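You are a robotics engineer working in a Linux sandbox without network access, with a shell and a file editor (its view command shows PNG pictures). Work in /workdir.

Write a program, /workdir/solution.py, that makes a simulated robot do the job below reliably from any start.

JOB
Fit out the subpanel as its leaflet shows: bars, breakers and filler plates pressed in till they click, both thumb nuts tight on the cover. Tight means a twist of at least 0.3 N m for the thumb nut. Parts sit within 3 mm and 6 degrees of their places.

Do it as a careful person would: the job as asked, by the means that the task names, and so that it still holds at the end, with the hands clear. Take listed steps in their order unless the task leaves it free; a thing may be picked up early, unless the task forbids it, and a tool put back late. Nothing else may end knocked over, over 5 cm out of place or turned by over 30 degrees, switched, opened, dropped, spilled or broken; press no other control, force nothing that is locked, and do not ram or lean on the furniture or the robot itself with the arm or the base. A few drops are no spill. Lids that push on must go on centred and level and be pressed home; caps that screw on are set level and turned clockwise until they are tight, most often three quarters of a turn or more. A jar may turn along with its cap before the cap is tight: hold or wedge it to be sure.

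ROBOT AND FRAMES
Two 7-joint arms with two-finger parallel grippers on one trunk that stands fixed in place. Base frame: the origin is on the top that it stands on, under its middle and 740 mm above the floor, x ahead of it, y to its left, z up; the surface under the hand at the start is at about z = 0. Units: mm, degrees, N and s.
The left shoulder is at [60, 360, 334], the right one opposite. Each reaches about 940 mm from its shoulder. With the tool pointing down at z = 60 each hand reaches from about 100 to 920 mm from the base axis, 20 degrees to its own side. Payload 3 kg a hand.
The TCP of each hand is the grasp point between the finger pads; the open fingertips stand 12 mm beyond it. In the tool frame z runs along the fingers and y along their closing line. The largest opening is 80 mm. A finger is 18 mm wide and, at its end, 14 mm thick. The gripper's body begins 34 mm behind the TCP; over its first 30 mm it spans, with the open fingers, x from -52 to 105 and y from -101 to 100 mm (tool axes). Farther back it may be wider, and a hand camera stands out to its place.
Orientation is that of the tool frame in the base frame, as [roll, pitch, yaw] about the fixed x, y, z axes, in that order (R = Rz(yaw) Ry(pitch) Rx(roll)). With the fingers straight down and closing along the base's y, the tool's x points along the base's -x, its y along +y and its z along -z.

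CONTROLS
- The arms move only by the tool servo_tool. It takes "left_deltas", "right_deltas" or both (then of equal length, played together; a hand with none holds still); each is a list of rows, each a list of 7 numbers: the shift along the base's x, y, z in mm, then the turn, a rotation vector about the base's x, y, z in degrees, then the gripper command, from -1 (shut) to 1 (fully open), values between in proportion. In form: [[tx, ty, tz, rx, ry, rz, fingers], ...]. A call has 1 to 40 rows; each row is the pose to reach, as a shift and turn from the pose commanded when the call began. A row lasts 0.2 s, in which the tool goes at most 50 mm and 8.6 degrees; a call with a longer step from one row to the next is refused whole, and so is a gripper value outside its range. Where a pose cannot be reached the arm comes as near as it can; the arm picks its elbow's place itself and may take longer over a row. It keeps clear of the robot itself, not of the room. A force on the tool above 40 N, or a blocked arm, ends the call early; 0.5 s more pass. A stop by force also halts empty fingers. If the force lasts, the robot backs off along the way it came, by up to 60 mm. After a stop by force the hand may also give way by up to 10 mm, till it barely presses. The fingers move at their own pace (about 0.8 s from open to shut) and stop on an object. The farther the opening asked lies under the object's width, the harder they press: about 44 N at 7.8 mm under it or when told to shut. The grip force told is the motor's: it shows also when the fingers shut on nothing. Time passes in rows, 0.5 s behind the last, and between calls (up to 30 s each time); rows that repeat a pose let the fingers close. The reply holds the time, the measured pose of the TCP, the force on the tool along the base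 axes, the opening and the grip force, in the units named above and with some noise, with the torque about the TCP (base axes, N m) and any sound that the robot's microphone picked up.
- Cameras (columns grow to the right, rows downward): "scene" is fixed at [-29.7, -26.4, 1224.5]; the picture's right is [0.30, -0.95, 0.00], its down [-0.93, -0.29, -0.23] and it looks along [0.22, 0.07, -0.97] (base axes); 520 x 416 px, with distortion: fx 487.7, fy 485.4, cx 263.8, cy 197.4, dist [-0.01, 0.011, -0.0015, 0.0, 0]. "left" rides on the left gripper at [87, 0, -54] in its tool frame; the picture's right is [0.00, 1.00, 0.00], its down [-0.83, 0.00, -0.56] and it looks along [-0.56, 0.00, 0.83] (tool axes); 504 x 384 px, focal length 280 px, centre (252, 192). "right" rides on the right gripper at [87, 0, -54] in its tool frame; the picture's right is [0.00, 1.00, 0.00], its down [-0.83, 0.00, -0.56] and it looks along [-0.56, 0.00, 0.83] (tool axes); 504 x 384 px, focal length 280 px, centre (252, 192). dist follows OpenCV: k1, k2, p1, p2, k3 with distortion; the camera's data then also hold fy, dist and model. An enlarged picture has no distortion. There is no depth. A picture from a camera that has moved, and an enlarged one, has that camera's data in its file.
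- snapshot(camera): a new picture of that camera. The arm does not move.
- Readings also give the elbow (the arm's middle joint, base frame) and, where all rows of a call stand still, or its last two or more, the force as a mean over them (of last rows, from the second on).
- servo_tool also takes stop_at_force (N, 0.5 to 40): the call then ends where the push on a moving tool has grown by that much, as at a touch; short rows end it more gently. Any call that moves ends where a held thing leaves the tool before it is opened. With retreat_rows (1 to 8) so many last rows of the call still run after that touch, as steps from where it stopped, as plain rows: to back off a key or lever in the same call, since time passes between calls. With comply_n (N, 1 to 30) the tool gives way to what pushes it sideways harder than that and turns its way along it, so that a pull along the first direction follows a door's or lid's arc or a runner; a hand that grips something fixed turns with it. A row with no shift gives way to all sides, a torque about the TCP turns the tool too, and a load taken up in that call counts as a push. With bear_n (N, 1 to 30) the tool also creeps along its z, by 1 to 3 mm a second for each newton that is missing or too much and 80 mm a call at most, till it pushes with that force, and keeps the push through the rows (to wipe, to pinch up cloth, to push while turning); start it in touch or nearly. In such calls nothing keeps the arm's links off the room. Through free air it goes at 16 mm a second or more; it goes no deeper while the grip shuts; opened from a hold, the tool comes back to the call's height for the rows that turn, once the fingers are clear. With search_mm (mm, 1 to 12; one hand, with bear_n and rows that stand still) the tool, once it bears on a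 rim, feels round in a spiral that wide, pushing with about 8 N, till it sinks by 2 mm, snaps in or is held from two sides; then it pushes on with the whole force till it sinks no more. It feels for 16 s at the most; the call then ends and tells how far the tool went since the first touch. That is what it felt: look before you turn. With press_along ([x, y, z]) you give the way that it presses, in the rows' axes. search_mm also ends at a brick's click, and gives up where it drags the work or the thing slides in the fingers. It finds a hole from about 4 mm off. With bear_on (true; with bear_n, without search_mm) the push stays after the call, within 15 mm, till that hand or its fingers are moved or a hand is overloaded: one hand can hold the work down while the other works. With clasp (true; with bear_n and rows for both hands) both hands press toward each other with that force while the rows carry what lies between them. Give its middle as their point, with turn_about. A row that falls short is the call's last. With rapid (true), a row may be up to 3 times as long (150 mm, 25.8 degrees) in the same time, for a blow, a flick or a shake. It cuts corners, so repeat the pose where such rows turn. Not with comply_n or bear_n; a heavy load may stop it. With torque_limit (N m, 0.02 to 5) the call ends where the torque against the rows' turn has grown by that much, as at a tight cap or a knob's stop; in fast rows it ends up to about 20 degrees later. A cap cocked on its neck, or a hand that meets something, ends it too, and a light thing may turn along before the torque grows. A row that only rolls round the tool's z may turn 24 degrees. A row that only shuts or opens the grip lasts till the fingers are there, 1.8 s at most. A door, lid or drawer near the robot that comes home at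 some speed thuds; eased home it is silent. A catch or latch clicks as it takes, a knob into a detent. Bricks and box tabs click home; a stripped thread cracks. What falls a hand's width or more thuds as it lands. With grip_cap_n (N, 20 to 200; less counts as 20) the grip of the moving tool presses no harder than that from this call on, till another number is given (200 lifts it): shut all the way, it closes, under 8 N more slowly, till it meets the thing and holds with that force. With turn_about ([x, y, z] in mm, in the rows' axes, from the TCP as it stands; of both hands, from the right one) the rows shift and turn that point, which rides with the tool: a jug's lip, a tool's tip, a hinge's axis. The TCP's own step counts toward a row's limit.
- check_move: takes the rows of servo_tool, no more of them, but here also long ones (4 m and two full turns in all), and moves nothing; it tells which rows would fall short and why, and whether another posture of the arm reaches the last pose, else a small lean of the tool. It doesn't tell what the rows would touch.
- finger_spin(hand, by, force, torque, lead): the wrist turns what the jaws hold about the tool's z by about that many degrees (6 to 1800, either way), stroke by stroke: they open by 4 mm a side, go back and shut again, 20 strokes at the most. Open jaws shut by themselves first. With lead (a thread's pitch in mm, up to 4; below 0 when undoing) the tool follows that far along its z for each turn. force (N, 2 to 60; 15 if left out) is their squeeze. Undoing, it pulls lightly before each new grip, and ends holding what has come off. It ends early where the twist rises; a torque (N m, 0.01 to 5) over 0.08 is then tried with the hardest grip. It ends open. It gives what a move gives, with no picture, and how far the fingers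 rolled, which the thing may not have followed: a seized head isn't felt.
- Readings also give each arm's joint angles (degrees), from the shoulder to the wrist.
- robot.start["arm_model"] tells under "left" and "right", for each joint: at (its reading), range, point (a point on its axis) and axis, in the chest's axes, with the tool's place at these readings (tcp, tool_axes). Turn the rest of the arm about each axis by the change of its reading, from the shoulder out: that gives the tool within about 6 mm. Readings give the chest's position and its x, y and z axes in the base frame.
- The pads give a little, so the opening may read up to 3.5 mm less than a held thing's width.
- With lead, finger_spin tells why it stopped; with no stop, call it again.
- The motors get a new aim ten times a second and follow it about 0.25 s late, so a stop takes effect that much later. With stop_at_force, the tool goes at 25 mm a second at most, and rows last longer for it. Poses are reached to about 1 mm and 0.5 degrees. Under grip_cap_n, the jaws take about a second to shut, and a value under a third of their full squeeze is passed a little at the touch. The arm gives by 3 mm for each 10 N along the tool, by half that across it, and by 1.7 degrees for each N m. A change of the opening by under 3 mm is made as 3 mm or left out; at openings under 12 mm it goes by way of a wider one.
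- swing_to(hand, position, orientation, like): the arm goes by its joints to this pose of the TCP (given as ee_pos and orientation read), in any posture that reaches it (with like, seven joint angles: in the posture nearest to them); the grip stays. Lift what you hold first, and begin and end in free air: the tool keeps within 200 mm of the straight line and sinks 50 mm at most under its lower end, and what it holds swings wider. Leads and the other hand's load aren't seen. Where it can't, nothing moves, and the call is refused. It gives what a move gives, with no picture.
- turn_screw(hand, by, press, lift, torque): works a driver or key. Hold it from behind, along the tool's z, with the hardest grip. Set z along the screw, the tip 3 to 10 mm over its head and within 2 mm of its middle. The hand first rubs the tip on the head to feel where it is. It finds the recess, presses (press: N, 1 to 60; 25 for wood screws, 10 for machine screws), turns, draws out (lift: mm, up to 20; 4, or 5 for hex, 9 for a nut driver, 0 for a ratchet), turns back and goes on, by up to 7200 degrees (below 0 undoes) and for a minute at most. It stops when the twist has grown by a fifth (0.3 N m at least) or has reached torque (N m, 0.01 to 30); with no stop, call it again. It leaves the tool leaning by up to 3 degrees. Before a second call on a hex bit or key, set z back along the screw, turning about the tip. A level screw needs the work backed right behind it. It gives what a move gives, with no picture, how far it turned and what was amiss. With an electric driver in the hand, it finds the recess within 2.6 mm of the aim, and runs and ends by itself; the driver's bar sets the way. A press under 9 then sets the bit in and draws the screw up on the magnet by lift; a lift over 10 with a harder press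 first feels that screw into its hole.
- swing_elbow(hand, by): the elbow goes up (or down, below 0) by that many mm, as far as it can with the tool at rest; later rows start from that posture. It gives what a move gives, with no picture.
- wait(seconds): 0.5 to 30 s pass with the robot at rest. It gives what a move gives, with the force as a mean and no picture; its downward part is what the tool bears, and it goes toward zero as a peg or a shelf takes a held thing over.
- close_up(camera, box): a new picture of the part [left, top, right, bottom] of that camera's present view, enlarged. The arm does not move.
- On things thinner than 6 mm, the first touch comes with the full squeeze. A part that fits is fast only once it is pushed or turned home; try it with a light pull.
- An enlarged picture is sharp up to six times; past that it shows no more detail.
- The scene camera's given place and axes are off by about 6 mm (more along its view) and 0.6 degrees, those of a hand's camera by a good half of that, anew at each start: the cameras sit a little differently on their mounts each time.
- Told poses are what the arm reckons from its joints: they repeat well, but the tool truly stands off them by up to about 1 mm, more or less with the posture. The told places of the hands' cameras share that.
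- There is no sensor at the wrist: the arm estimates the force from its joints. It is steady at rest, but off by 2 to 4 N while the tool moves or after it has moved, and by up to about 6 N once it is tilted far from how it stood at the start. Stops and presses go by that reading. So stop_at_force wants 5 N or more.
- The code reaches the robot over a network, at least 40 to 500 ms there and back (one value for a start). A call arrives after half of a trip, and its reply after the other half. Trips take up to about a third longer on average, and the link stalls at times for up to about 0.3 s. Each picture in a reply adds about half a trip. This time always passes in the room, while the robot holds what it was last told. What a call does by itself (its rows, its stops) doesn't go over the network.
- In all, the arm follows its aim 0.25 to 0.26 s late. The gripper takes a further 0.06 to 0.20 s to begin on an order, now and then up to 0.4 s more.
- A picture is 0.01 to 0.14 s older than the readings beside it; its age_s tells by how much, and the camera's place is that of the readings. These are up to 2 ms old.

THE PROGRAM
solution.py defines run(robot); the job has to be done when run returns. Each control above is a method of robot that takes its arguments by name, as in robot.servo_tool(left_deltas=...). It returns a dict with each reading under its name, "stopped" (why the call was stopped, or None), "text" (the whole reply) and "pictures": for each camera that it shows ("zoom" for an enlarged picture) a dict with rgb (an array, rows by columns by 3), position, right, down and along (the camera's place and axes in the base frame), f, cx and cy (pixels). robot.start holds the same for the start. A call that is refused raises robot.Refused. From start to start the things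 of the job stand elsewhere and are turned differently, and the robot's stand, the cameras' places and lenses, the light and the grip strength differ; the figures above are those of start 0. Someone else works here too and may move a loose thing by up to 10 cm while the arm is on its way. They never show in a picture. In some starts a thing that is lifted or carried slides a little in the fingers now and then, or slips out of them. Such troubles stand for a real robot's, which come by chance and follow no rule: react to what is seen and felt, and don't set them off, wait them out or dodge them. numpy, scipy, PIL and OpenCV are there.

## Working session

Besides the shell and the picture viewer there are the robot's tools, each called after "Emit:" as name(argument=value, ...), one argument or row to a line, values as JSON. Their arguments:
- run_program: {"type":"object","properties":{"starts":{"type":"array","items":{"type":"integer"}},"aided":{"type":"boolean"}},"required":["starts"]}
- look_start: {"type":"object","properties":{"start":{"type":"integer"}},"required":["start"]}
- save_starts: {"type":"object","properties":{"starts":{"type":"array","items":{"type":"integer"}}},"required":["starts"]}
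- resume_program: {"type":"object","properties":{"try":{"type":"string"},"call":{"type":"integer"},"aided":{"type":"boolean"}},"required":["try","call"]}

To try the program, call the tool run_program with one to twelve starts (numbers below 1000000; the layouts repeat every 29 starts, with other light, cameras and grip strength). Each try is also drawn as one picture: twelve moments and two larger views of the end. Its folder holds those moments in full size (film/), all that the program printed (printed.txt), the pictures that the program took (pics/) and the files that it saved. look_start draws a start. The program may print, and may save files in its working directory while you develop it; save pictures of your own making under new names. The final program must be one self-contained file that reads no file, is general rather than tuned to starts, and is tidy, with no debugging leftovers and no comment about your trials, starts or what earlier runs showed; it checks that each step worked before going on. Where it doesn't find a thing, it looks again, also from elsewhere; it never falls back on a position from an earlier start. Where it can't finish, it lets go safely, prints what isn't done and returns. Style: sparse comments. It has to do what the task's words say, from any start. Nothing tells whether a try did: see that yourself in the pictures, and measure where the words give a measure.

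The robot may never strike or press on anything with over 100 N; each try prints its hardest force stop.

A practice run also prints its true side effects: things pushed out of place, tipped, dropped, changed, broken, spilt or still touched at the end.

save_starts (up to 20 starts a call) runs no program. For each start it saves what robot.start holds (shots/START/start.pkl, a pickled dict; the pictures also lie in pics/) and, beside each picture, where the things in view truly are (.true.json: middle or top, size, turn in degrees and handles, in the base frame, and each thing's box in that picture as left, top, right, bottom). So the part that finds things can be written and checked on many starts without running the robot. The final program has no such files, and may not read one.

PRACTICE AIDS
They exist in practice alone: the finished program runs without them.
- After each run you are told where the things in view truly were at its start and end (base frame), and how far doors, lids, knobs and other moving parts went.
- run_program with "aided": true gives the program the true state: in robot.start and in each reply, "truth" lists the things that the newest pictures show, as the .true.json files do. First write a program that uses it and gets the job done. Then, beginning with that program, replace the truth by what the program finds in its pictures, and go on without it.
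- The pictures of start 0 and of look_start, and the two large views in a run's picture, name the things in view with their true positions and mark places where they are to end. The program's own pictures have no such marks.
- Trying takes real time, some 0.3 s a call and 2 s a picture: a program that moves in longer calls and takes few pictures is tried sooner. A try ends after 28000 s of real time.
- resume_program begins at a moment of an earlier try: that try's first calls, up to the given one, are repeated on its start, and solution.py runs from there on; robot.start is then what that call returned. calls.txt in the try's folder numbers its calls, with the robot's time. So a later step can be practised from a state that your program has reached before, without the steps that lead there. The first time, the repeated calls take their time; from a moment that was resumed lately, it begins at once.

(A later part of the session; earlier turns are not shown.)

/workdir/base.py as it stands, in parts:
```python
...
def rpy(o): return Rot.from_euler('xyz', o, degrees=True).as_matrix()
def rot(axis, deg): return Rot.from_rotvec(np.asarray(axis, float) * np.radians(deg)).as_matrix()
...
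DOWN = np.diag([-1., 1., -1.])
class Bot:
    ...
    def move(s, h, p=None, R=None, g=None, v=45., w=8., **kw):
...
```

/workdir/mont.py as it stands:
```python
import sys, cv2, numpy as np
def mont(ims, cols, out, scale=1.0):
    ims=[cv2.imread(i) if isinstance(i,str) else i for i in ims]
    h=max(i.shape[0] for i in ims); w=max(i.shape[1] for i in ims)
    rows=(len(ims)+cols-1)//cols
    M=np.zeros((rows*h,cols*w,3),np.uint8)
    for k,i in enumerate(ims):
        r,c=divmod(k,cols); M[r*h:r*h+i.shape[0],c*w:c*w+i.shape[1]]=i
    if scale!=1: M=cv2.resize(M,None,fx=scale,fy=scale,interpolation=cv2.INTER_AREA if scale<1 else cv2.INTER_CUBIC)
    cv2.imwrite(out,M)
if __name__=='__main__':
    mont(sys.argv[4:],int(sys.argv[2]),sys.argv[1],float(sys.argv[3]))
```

Emit:
run_program(
  starts=[0],
  aided=true,
)

```text
start 0: the program ran to its end; ended at 8 s after 11 calls; force stops 0; side effects: none; picture: runs/004_start0/film.png
truly, at the start (base frame, mm): subpanel cover middle [277.0, 601.0, 22.0], turned -58.0 degrees; white neutral bar middle [461.0, -9.0, 7.0], turned 71.0 degrees; green ground bar middle [247.0, -35.0, 7.0], turned 33.0 degrees; white main breaker middle [454.0, -308.0, 25.0], turned 40.0 degrees; red breaker middle [111.0, 35.0, 12.0], turned -62.0 degrees; blue breaker middle [145.0, 169.0, 35.0], turned 157.0 degrees; blue breaker middle [316.0, -134.0, 12.0], turned 99.0 degrees; yellow breaker middle [564.0, 4.0, 12.0], turned 96.0 degrees; red breaker middle [565.0, -130.0, 12.0], turned -36.0 degrees; blue breaker middle [122.0, -76.0, 12.0], turned -119.0 degrees; filler plate middle [458.0, -213.0, 11.0], turned 49.0 degrees; filler plate middle [271.0, -222.0, 11.0], turned -73.0 degrees; thumb nut middle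 [216.0, 134.0, 9.0], turned -91.0 degrees; thumb nut middle [460.0, 166.0, 9.0], turned 9.0 degrees; subpanel leaflet middle [652.0, 275.0, 133.0], turned -91.0 degrees; cover rest middle [310.0, 521.0, 9.0], turned -70.0 degrees
truly, at the end (base frame, mm): subpanel cover middle [277.0, 601.0, 22.0], turned -58.0 degrees; white neutral bar middle [461.0, -9.0, 7.0], turned 71.0 degrees; green ground bar middle [247.0, -35.0, 7.0], turned 33.0 degrees; white main breaker middle [454.0, -308.0, 25.0], turned 40.0 degrees; red breaker middle [111.0, 35.0, 12.0], turned -62.0 degrees; blue breaker middle [145.0, 169.0, 35.0], turned 157.0 degrees; blue breaker middle [316.0, -134.0, 12.0], turned 99.0 degrees; yellow breaker middle [564.0, 4.0, 12.0], turned 96.0 degrees; red breaker middle [565.0, -130.0, 12.0], turned -36.0 degrees; blue breaker middle [122.0, -76.0, 12.0], turned -119.0 degrees; filler plate middle [458.0, -213.0, 11.0], turned 49.0 degrees; filler plate middle [271.0, -222.0, 11.0], turned -73.0 degrees; thumb nut middle [216.0, 134.0, 9.0], turned -91.0 degrees; thumb nut middle [460.0, 166.0, 9.0], turned 9.0 degrees
ft_orientation: [179.7, 25.2, -179.9]
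left_wrist_force: [-0.1, 1.5, -0.7]
left_wrist_torque: [0.01, 0.02, -0.08]
left_width: 80.2
left_gripper_force: 0.0
left_joint angles: [1.7, -35.6, 14.7, 168.1, 4.2, 22.4, 12.2]
left_elbow: [-59.8, 342.9, 636.9]
right_ee_pos: [450.8, -349.7, 350.0]
right_orientation: [-180.0, 0.0, 180.0]
right_wrist_force: [-0.5, 1.7, -1.5]
right_wrist_torque: [-0.16, -0.03, 0.0]
right_width: 80.2
right_gripper_force: 0.1
right_joint angles: [12.8, -29.0, -10.3, 144.4, -5.5, 64.3, 6.2]
right_elbow: [-16.9, -392.2, 649.9]
left joints allow a turn about the tool's z of: [270.0, -150.0]
chest position: [-0.0, -0.1, 333.9]
chest axes: [[1.0, 0.0001, 0.0], [-0.0001, 1.0, 0.0], [0.0, 0.0, 1.0]]
dict_keys(['stopped', 'text', 't', 'left_ee_pos', 'left_orientation', 'left_wrist_force', 'left_wrist_torque', 'left_width', 'left_gripper_force', 'left_joint angles', 'left_elbow', 'right_ee_pos', 'right_orientation', 'right_wrist_force', 'right_wrist_torque', 'right_width', 'right_gripper_force', 'right_joint angles', 'right_elbow', "left joints allow a turn about the tool's z of", 'chest position', 'chest axes', 'truth', 'pictures']) dict_keys([])
taken
2.52 times; it has an f, cx and cy of its own
{'position': array([338.6, 274.6, 297.4]), 'right': array([-0.002 ,  1.    ,  0.0018]), 'down': array([ 5.12e-01, -6.00e-04,  8.59e-01]), 'along': array([ 0.8589,  0.0026, -0.512 ]), 'f': 706.3, 'cx': 5.0, 'cy': 55.9, 'age_s': 0.036, 'rgb': (384, 504, 3)}
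t: 7.3
left_ee_pos: [229.9, 180.4, 300.0]
left_orientation: [-180.0, -24.7, 180.0]
left_wrist_force: [0.4, 0.1, 0.0]
left_wrist_torque: [0.04, -0.05, -0.09]
left_width: 80.2
left_gripper_force: 0.0
left_joint angles: [19.5, -42.6, 14.8, 158.6, 21.5, 86.2, 22.6]
left_elbow: [-93.0, 392.0, 620.7]
right_ee_pos: [450.8, -349.8, 350.0]
right_orientation: [-180.0, 0.0, 180.0]
right_wrist_force: [-0.5, 1.4, -1.4]
right_wrist_torque: [-0.13, -0.02, 0.0]
right_width: 80.2
right_gripper_force: 0.1
right_joint angles: [12.8, -29.0, -10.2, 144.4, -5.5, 64.3, 6.2]
right_elbow: [-16.9, -392.2, 649.9]
left joints allow a turn about the tool's z of: [300.0, -130.0]
chest position: [-0.0, -0.1, 333.9]
chest axes: [[1.0, 0.0, -0.0001], [0.0, 1.0, 0.0], [0.0001, 0.0, 1.0]]
{'position': array([173.8, 180.2, 385. ]), 'right': array([-8.0e-04,  1.0e+00, -2.2e-03]), 'down': array([0.9868, 0.0012, 0.1623]), 'along': array([ 0.1623, -0.0021, -0.9868]), 'f': 280.3, 'cx': 252.0, 'cy': 192.0, 'age_s': 0.034, 'rgb': (384, 504, 3)}
```

```bash
cd /workdir && ls runs/004_start0 runs/004_start0/pics runs/004_start0/film; head -c 1500 runs/004_start0/printed.txt; cat runs/004_start0/calls.txt; python3 mont.py tmp/a.png 2 1.5 $(ls runs/004_start0/pics/*zoom*.png | head -4)
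```

```text
runs/004_start0:
calls.txt
film
film.png
pics
printed.txt
solution.py

runs/004_start0/film:
00_0s.png
01_0s.png
02_5s.png
03_5s.png
04_5s.png
05_5s.png
06_8s.png
07_8s.png
08_8s.png
09_8s.png
10_8s.png
11_8s.png

runs/004_start0/pics:
000_left.json
000_left.png
000_right.json
000_right.png
000_scene.json
000_scene.png
003_left.json
003_left.png
004_zoom.json
004_zoom.png
005_zoom.json
005_zoom.png
006_zoom.json
006_zoom.png
008_zoom.json
008_zoom.png
010_left.json
010_left.png
011_zoom.json
011_zoom.png
012_scene.json
012_scene.png
[{'name': 'subpanel cover', 'centre': [277.0, 601.0, 22.0], 'size': [340.0, 180.0, 25.0], 'yaw': -58.0, 'tilt': 3, 'foot_top_z': [0.0, 45.0]}, {'name': 'white neutral bar', 'centre': [461.0, -9.0, 7.0], 'size': [100.0, 16.0, 24.0], 'yaw': 71.0, 'tilt': 102, 'foot_top_z': [-3.0, 18.0]}, {'name': 'green ground bar', 'centre': [247.0, -35.0, 7.0], 'size': [100.0, 16.0, 24.0], 'yaw': 33.0, 'tilt': 102, 'foot_top_z': [-3.0, 18.0]}, {'name': 'white main breaker', 'centre': [454.0, -308.0, 25.0], 'size': [50.0, 76.0, 70.0], 'yaw': 40.0, 'tilt': 90, 'foot_top_z': [0.0, 50.0]}, {'name': 'red breaker', 'centre': [111.0, 35.0, 12.0], 'size': [25.0, 76.0, 70.0], 'yaw': -62.0, 'tilt': 90, 'foot_top_z': [0.0, 25.0]}, {'name': 'blue breaker', 'centre': [145.0, 169.0, 35.0], 'size': [25.0, 76.0, 70.0], 'yaw': 157.0, 'tilt': 0, 'foot_top_z': [0.0, 70.0]}, {'name': 'blue breaker', 'centre': [316.0, -134.0, 12.0], 'size': [25.0, 76.0, 70.0], 'yaw': 99.0, 'tilt': 90, 'foot_top_z': [0.0, 25.0]}, {'name': 'yellow breaker', 'centre': [564.0, 4.0, 12.0], 'size': [25.0, 76.0, 70.0], 'yaw': 96.0, 'tilt': 90, 'foot_top_z': [0.0, 25.0]}, {'name': 'red breaker', 'centre': [565.0, -130.0, 12.0], 'size': [25.0, 76.0, 70.0], 'yaw': -36.0, 'tilt': 90, 'foot_top_z':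 [0.0, 25.0]}, {'name': 'blue breaker', 'centre': [122.0, -76.0, 12.0], 'size': [25.0, 76.0, 70.0], 'yaw': -119.0, 'tilt': 90, 'foot_top_z': [0.0, 25.0]}, {'name': 'filler plate', 'centre': [458.0, -213.0, 11.0], 'size': [25.0, 56.0, 22.0], 'yaw': 1 3.0 s servo_tool
2 4.4 s servo_tool
3 4.5 s snapshot
4 4.7 s close_up
5 4.9 s close_up
6 5.0 s close_up
7 5.2 s close_up
8 7.3 s servo_tool
9 7.4 s snapshot
10 7.5 s close_up
11 7.7 s snapshot
```

View /workdir/runs/004_start0/film.png

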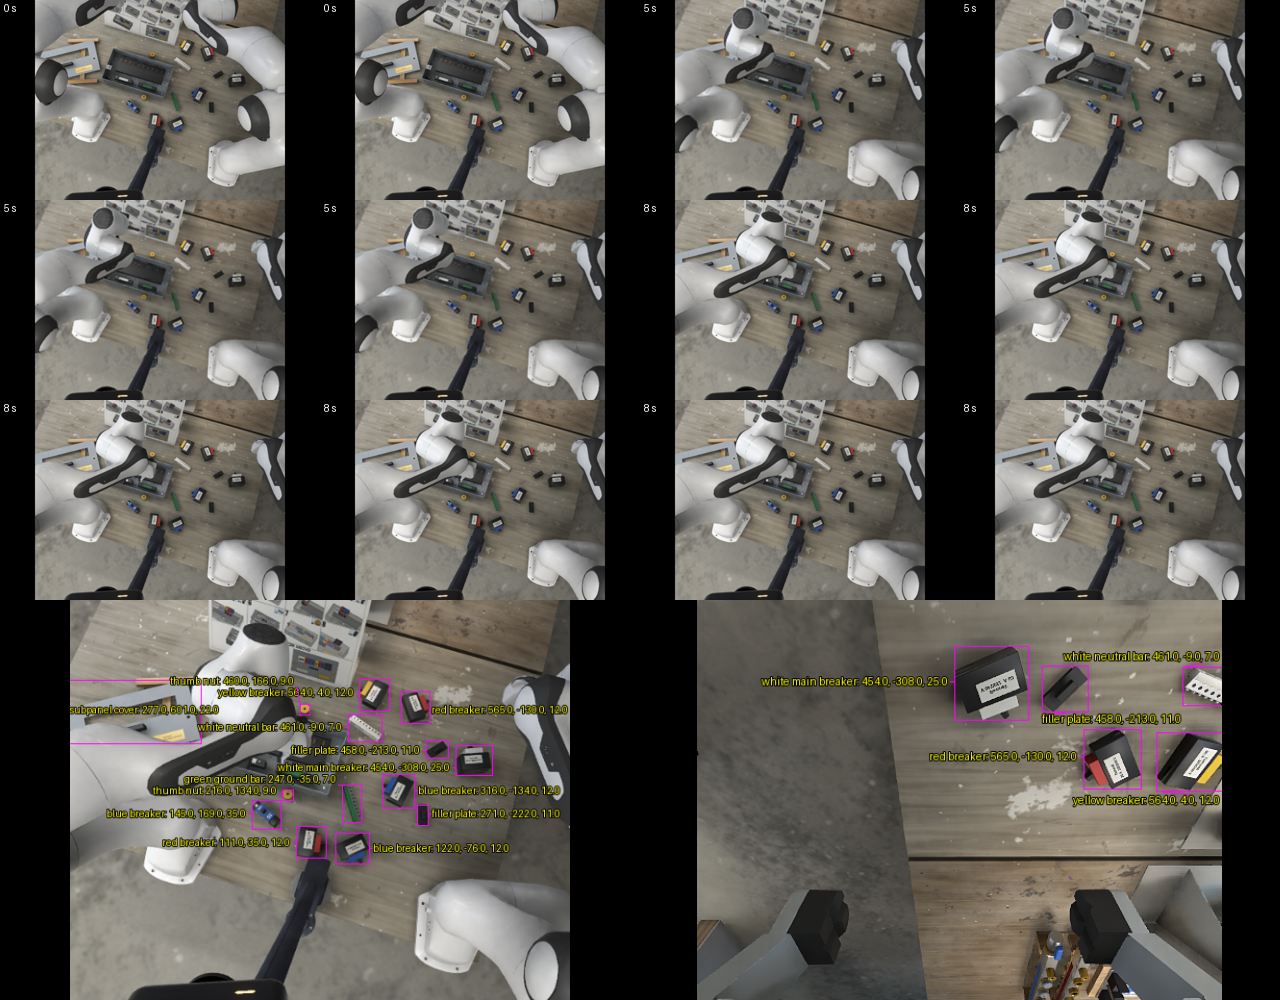

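```bash
cd /workdir && python3 - <<'E'
from mont import mont
import cv2
d='runs/004_start0/pics/'
mont([cv2.imread(d+f)[::-1,::-1] for f in ['008_zoom.png','006_zoom.png','005_zoom.png','004_zoom.png']],2,'tmp/a.png',1.6)
mont([cv2.imread(d+f)[::-1,::-1] for f in ['003_left.png','010_left.png']],2,'tmp/b.png',1.6)
E
```

```text
(no output)
```

View /workdir/tmp/a.png

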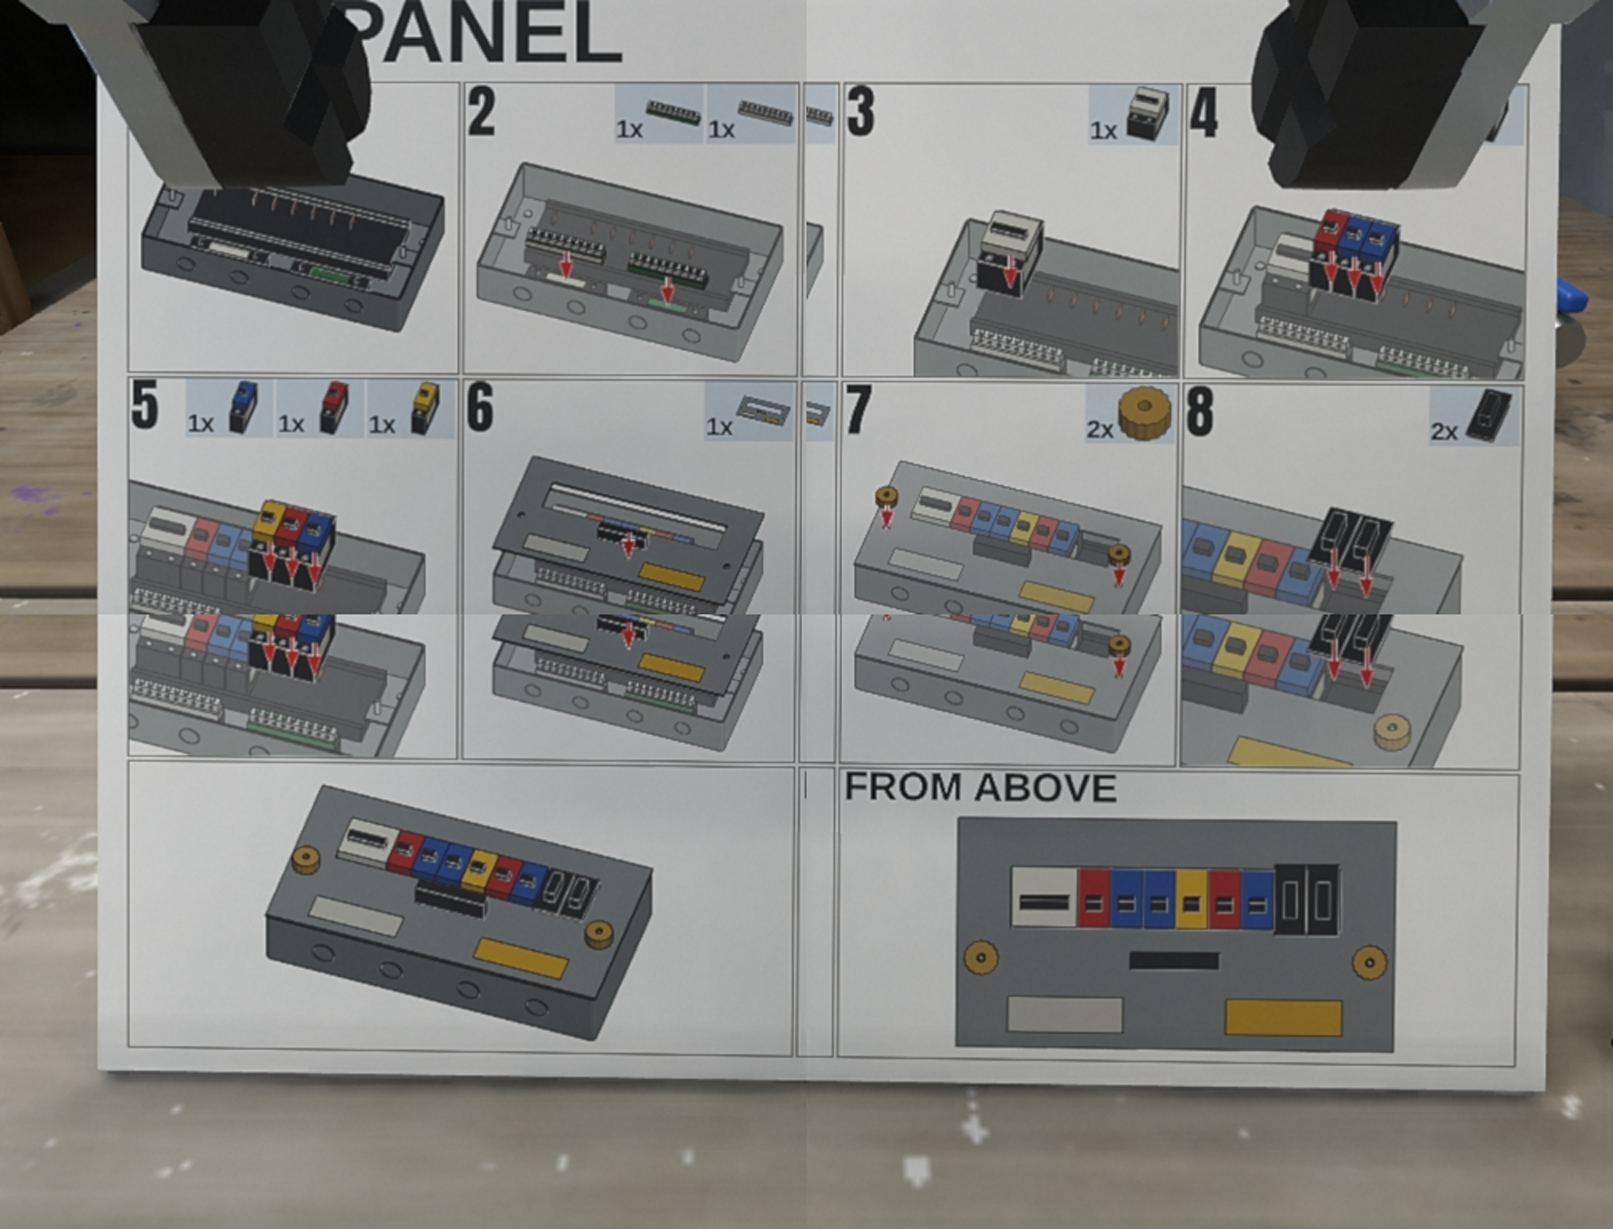

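View /workdir/tmp/b.png

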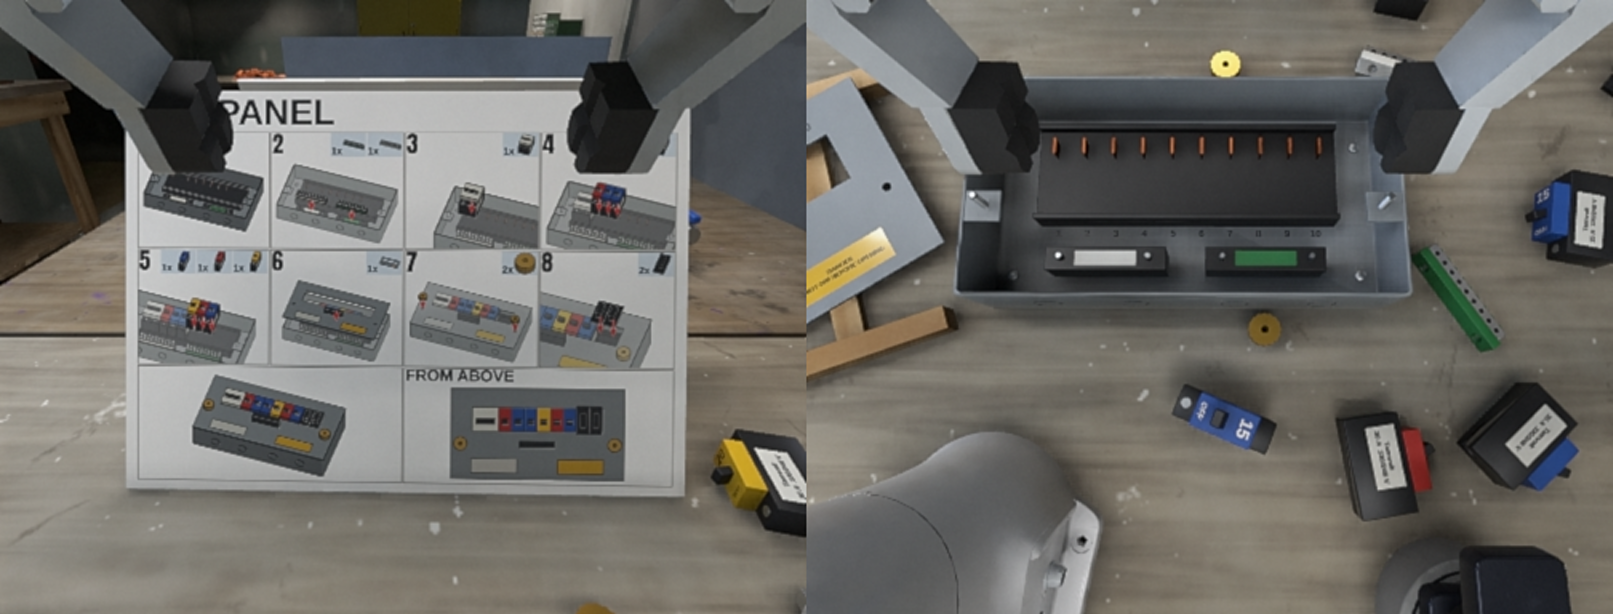

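```bash
cd /workdir && cat > cam.py <<'E'
import numpy as np, cv2, json, pickle
def load(path):
    d=json.load(open(path.replace('.png','.json')))
    for k in ('position','right','down','along'): d[k]=np.array(d[k],float)
    d['rgb']=cv2.imread(path)[:,:,::-1].copy()
    return d
def proj(p,P):
    P=np.asarray(P,float); q=(P-p['position'])@np.array([p['right'],p['down'],p['along']]).T
    x,y=q[...,0]/q[...,2],q[...,1]/q[...,2]
    if p.get('dist') is not None:
        k1,k2,p1,p2,k3=p['dist']; r=x*x+y*y; s=1+k1*r+k2*r*r+k3*r**3
        x,y=x*s+2*p1*x*y+p2*(r+2*x*x),y*s+p1*(r+2*y*y)+2*p2*x*y
    return np.stack([p['cx']+p['f']*x,p['cy']+p.get('fy',p['f'])*y],-1)
def ray(p,uv):
    uv=np.asarray(uv,float)
    x=(uv[...,0]-p['cx'])/p['f']; y=(uv[...,1]-p['cy'])/p.get('fy',p['f'])
    return x[...,None]*p['right']+y[...,None]*p['down']+p['along']
def onz(p,uv,z):
    r=ray(p,uv); return p['position']+r*((z-p['position'][2])/r[...,2])[...,None]
def sample(p,P):
    uv=(proj(p,P)-0.5).astype(np.float32)
    return cv2.remap(p['rgb'],uv[...,0],uv[...,1],cv2.INTER_LINEAR)
def tri(obs):
    A=np.zeros((3,3));b=np.zeros(3)
    for p,uv in obs:
        r=ray(p,uv); r/=np.linalg.norm(r); M=np.eye(3)-np.outer(r,r); A+=M; b+=M@p['position']
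    return np.linalg.solve(A,b)
E
python3 - <<'E'
from cam import *
from mont import mont
ims=[]
for s in range(32):
    d=pickle.load(open(f'shots/{s}/start.pkl','rb'))
    L=[t for c in ('scene','left') for t in json.load(open(f'shots/{s}/pics/000_{c}.true.json'))['things'] if t['name']=='subpanel leaflet'][0]
    c=np.array(L['centre']);a=np.radians(L['yaw'])
    ex=np.array([np.cos(a),np.sin(a),0]);ey=np.array([-np.sin(a),np.cos(a),0])
    up=ey*np.cos(np.radians(62))+np.array([0,0,np.sin(np.radians(62))])
    o=c*[1,1,0]-ey*96
    u,v=np.meshgrid(np.arange(0,220,.6),np.arange(100,-10,-.6))
    P=o+u[...,None]*ex+v[...,None]*up
    best=max(('left','right'),key=lambda k:(sample(d['pictures'][k],P).sum(2)>0).mean()+(.1 if k=='left' else 0))
    im=sample(d['pictures'][best],P)[:,:,::-1].copy()
    cv2.putText(im,str(s),(2,40),0,.7,(0,0,255),2)
    ims.append(im)
mont(ims,4,'tmp/a.png')
E
```

```text
(no output)
```

View /workdir/tmp/a.png

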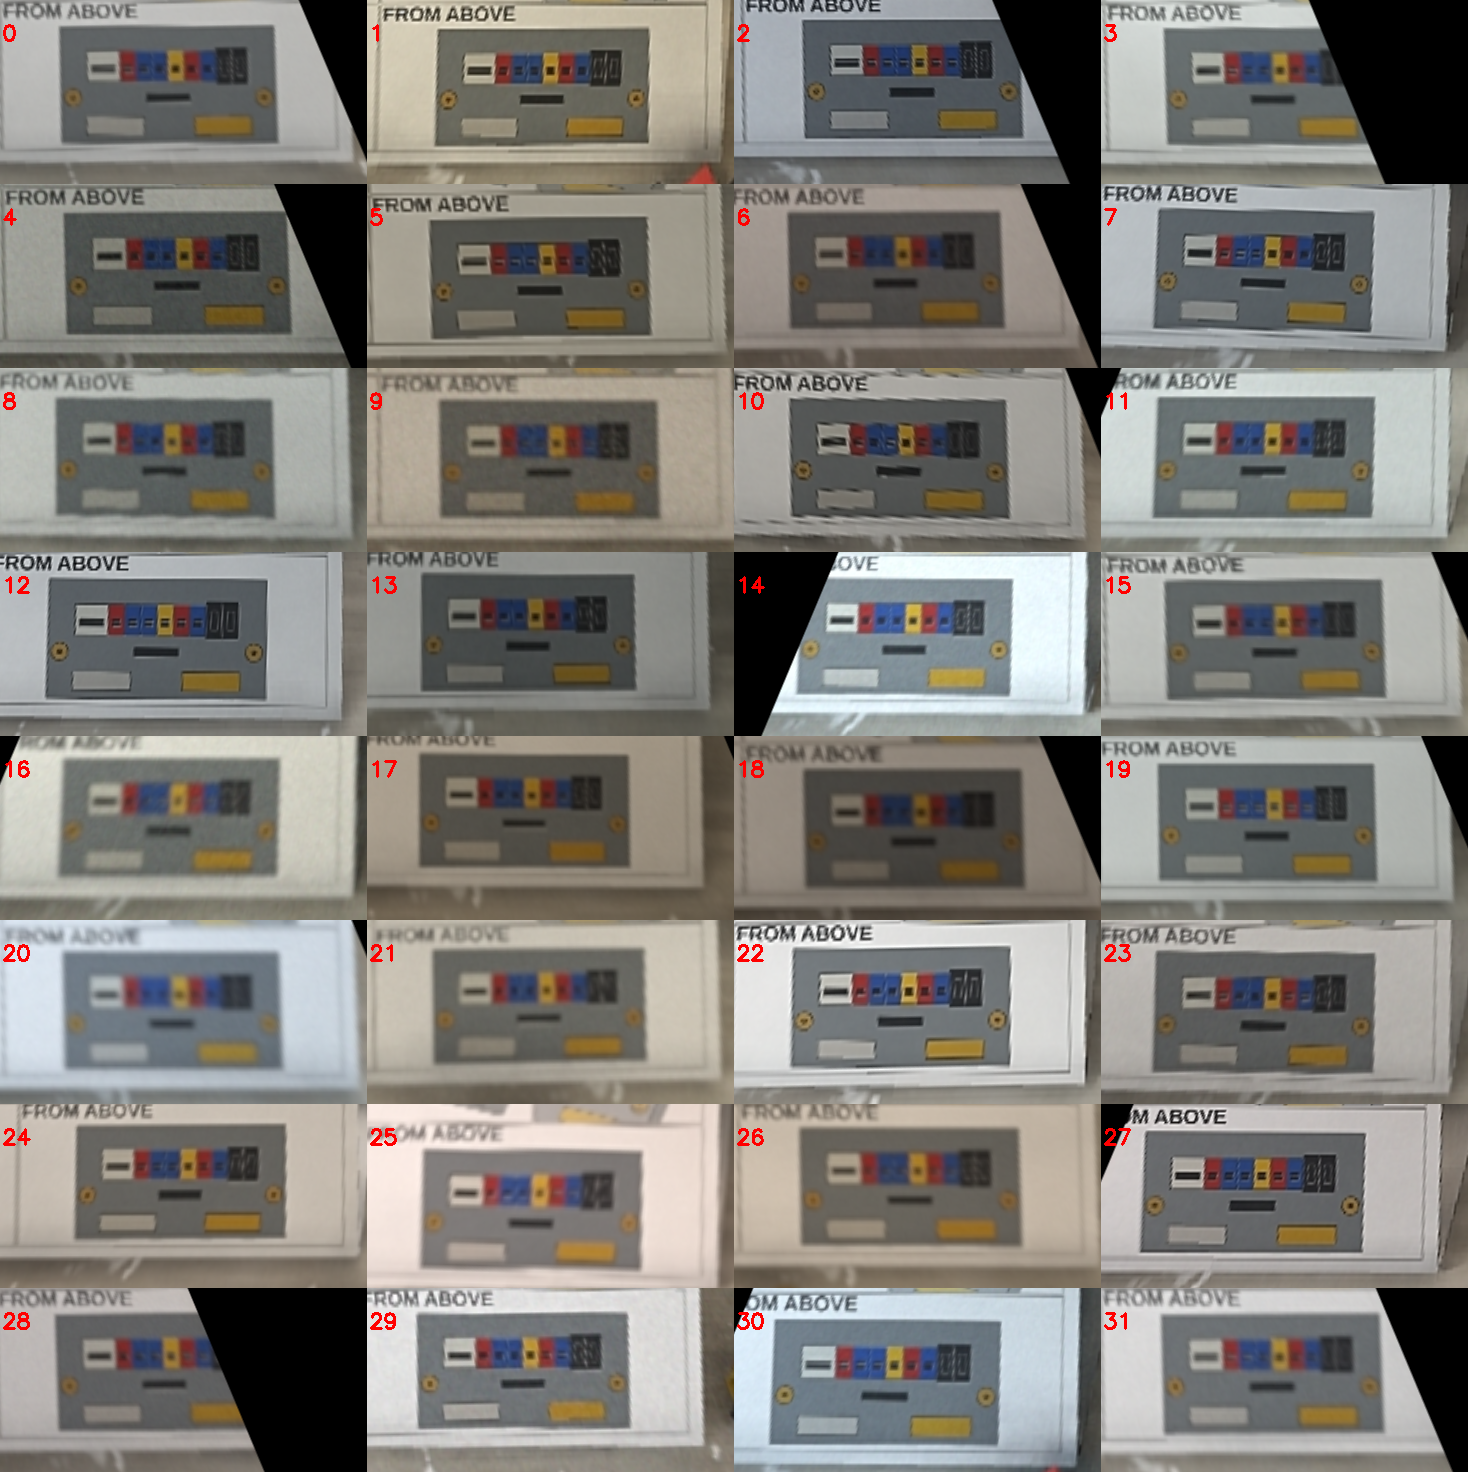

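```bash
cd /workdir && cat >> base.py <<'E'
CAMP = np.array([87., 0, -54.]); CAMR = np.array([[0, 1, 0], [-.8268, 0, -.5625], [-.5625, 0, .8268]])
def zoom(b, h, P, size):
    pos = np.array(b.last[h+'_ee_pos']); R = rpy(b.last[h+'_orientation'])
    q = CAMR @ (R.T @ (np.asarray(P, float) - pos) - CAMP)
    u, v = 252 + 280.3 * q[0] / q[2], 192 + 280.3 * q[1] / q[2]
    hh = min(192, max(32, 280.3 * size / 2 / q[2])); hw = hh * 504 / 384
    u = np.clip(u, hw, 504 - hw); v = np.clip(v, hh, 384 - hh)
    return b.r.close_up(camera=h, box=[float(u - hw), float(v - hh), float(u + hw), float(v + hh)])['pictures']['zoom']
def view(b, h, P, dist, tilt, yaw, size):
    R = rot(Z, yaw) @ rot(Y, -tilt) @ DOWN
    d = R @ (CAMR[2] - 0.1 * CAMR[1]); d /= np.linalg.norm(d)
    p = np.asarray(P, float) - dist * d - R @ CAMP
    r = b.move(h, p, R)
    e = np.linalg.norm(np.array(r[h+'_ee_pos']) - p)
    if e > 3: print('short', e, r['text'][:300])
    return zoom(b, h, P, size)
E
cat base.py > solution.py; cat >> solution.py <<'E'
def run(robot):
    b = Bot(robot)
    b.move('right', [450,-350,350])
    b.move('left', [400,250,330])
    B = np.array([335,178,30.])
    view(b,'left',B,380,-25,0,300)
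    for P in ([335,290,30],[335,178,30],[335,60,30]): zoom(b,'left',P,190)
    zoom(b,'left',[275,240,20],90)
    zoom(b,'left',[370,280,20],100)
    view(b,'left',B,380,15,-90,300)
    zoom(b,'left',[275,240,20],90)
    zoom(b,'left',[370,70,20],100)
    zoom(b,'left',[320,25,70],100)
    view(b,'left',B,380,15,0,300)
    zoom(b,'left',[370,280,20],100)
    zoom(b,'left',[320,25,70],100)
    zoom(b,'left',[320,330,70],100)
    b.move('left', [400,450,330], DOWN)
    view(b,'left',[277,601,22],380,-25,30,320)
    zoom(b,'left',[277,601,22],120)
    b.move('left', [400,550,330], DOWN)
    view(b,'right',[316,-134,12],250,-30,0,100)
    view(b,'right',[316,-134,12],250,20,45,100)
    view(b,'right',[316,-134,12],250,10,120,100)
    view(b,'right',[247,-35,7],250,10,120,90)
    view(b,'right',[247,-35,7],250,-30,120,90)
    view(b,'right',[247,-35,7],250,20,33,60)
    view(b,'right',[145,169,35],290,20,110,110)
    zoom(b,'right',[216,134,9],50)
    view(b,'right',[145,169,35],290,-25,110,110)
    zoom(b,'right',[216,134,9],50)
    view(b,'right',[458,-213,11],250,25,49,60)
    view(b,'right',[458,-213,11],250,-30,49,60)
    view(b,'right',[458,-213,11],250,25,-41,60)
    view(b,'right',[454,-308,25],250,25,-41,110)
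    view(b,'right',[454,-308,25],250,-30,0,110)
    view(b,'right',[454,-308,25],250,25,40,110)
    view(b,'right',[461,-9,7],250,15,-19,90)
    view(b,'right',[461,-9,7],250,-30,-19,90)
E
```

```text
(no output)
```

Emit:
run_program(
  starts=[29],
  aided=true,
)

```text
start 29: the program ran to its end; ended at 59 s after 58 calls; force stops 0; side effects: none; picture: runs/005_start29/film.png
truly, at the start (base frame, mm): subpanel cover middle [277.0, 601.0, 22.0], turned -58.0 degrees; white neutral bar middle [461.0, -9.0, 7.0], turned 71.0 degrees; green ground bar middle [247.0, -35.0, 7.0], turned 33.0 degrees; white main breaker middle [454.0, -308.0, 25.0], turned 40.0 degrees; blue breaker middle [145.0, 169.0, 35.0], turned 157.0 degrees; blue breaker middle [316.0, -134.0, 12.0], turned 99.0 degrees; yellow breaker middle [564.0, 4.0, 12.0], turned 96.0 degrees; red breaker middle [565.0, -130.0, 12.0], turned -36.0 degrees; blue breaker middle [122.0, -76.0, 12.0], turned -119.0 degrees; filler plate middle [458.0, -213.0, 11.0], turned 49.0 degrees; filler plate middle [271.0, -222.0, 11.0], turned -73.0 degrees; thumb nut middle [216.0, 134.0, 9.0], turned -91.0 degrees; thumb nut middle [460.0, 166.0, 9.0], turned 9.0 degrees; subpanel leaflet middle [652.0, 275.0, 133.0], turned -91.0 degrees; cover rest middle [310.0, 521.0, 9.0], turned -70.0 degrees
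truly, at the end (base frame, mm): subpanel cover middle [277.0, 601.0, 22.0], turned -58.0 degrees; white neutral bar middle [461.0, -9.0, 7.0], turned 71.0 degrees; white main breaker middle [454.0, -308.0, 25.0], turned 40.0 degrees; blue breaker middle [316.0, -134.0, 12.0], turned 99.0 degrees; yellow breaker middle [564.0, 4.0, 12.0], turned 96.0 degrees; red breaker middle [565.0, -130.0, 12.0], turned -36.0 degrees; filler plate middle [458.0, -213.0, 11.0], turned 49.0 degrees; filler plate middle [271.0, -222.0, 11.0], turned -73.0 degrees; thumb nut middle [460.0, 166.0, 9.0], turned 9.0 degrees; subpanel leaflet middle [652.0, 275.0, 133.0], turned -91.0 degrees; cover rest middle [310.0, 521.0, 9.0], turned -70.0 degrees; manifold leaflet middle [886.0, 230.0, 133.0], turned 90.0 degrees
14.1]
left_wrist_force: [0.3, 1.3, 1.1]
left_wrist_torque: [-0.08, 0.04, -0.14]
left_width: 79.9
left_gripper_force: 0.0
left_joint angles: [80.8, -67.0, -81.0, 96.0, -51.5, 105.1, -64.4]
left_elbow: [95.0, 655.1, 470.0]
rig
short 40.75898274229229 t: 42.9
left_ee_pos: [526.3, 675.1, 330.6]
left_orientation: [-165.7, 9.1, 114.1]
left_wrist_force: [0.0, 1.2, 0.8]
left_wrist_torque: [-0.12, 0.0, 0.0]
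left_width: 79.9
left_gripper_force: 0.1
left_joint angles: [80.8, -67.0, -81.0, 96.1, -51.5, 105.1, -64.4]
left_elbow: [95.0, 655.1, 470.0]
right_
short 41.06300094268152 t: 47.5
left_ee_pos: [526.3, 675.1, 330.6]
left_orientation: [-165.6, 9.2, 114.1]
left_wrist_force: [0.5, 2.8, 2.2]
left_wrist_torque: [-0.15, 0.04, -0.14]
left_width: 79.9
left_gripper_force: 0.0
left_joint angles: [80.8, -67.0, -81.0, 96.0, -51.5, 105.1, -64.5]
left_elbow: [95.0, 655.1, 470.0]
rig
short 40.09839982872898 t: 48.8
left_ee_pos: [526.3, 675.0, 330.6]
left_orientation: [-165.6, 9.2, 114.1]
left_wrist_force: [0.4, 2.7, 2.3]
left_wrist_torque: [-0.14, 0.03, -0.13]
left_width: 79.9
left_gripper_force: 0.1
left_joint angles: [80.8, -66.9, -81.0, 96.0, -51.5, 105.1, -64.5]
left_elbow: [95.0, 655.1, 470.0]
rig
short 40.47394779078064 t: 51.4
left_ee_pos: [526.1, 675.5, 330.6]
left_orientation: [-165.7, 9.2, 114.1]
left_wrist_force: [-0.7, 3.0, 2.1]
left_wrist_torque: [-0.27, -0.03, 0.03]
left_width: 79.9
left_gripper_force: 0.0
left_joint angles: [80.8, -66.9, -81.0, 96.1, -51.5, 105.1, -64.5]
left_elbow: [95.0, 655.1, 470.0]
ri
short 40.40273449316012 t: 54.1
left_ee_pos: [526.2, 675.3, 330.5]
left_orientation: [-165.6, 9.2, 114.1]
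left_wrist_force: [0.3, 2.2, 1.8]
left_wrist_torque: [-0.1, 0.08, -0.06]
left_width: 79.9
left_gripper_force: 0.1
left_joint angles: [80.8, -66.9, -81.0, 96.0, -51.4, 105.1, -64.5]
left_elbow: [95.0, 655.1, 470.0]
righ
short 40.19585162636222 t: 56.7
left_ee_pos: [526.0, 675.6, 330.6]
left_orientation: [-165.6, 9.2, 114.1]
left_wrist_force: [0.3, 1.3, -0.4]
left_wrist_torque: [-0.15, 0.05, -0.11]
left_width: 79.9
left_gripper_force: 0.0
left_joint angles: [80.8, -66.9, -81.1, 96.0, -51.4, 105.0, -64.5]
left_elbow: [95.0, 655.1, 470.0]
ri
short 40.50287682224011 t: 58.7
left_ee_pos: [526.2, 675.3, 330.6]
left_orientation: [-165.7, 9.2, 114.1]
left_wrist_force: [0.4, 1.2, 0.0]
left_wrist_torque: [-0.19, 0.0, -0.1]
left_width: 79.9
left_gripper_force: 0.1
left_joint angles: [80.8, -66.9, -81.1, 96.1, -51.4, 105.0, -64.5]
left_elbow: [95.0, 655.1, 470.0]
right
```

```bash
cd /workdir; grep short runs/005_start29/printed.txt; grep -c stopped runs/005_start29/printed.txt; python3 - <<'E'
from mont import mont
import cv2,glob
fs=sorted(glob.glob('runs/005_start29/pics/*zoom.png'))
def L(f):
    i=cv2.imread(f); cv2.putText(i,f[-12:-9],(2,20),0,.7,(0,0,255),2); return i
print(len(fs))
mont([L(f) for f in fs[:16]],4,'tmp/a.png')
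mont([L(f) for f in fs[16:]],4,'tmp/b.png',.9)
E
```

```text
short 178.37416050804228 t: 10.4
short 177.8529200688921 t: 14.7
short 34.566678200590914 t: 21.7
short 34.75270445180366 t: 24.4
short 34.53117430069009 t: 25.9
short 34.48974339597508 t: 29.1
short 35.280385030868025 t: 32.4
short 34.95371263127589 t: 35.1
short 40.86570173187131 t: 37.1
short 41.04772393808606 t: 40.8
short 40.75898274229229 t: 42.9
short 41.06300094268152 t: 47.5
short 40.09839982872898 t: 48.8
short 40.47394779078064 t: 51.4
short 40.40273449316012 t: 54.1
short 40.19585162636222 t: 56.7
short 40.50287682224011 t: 58.7
0
34
```

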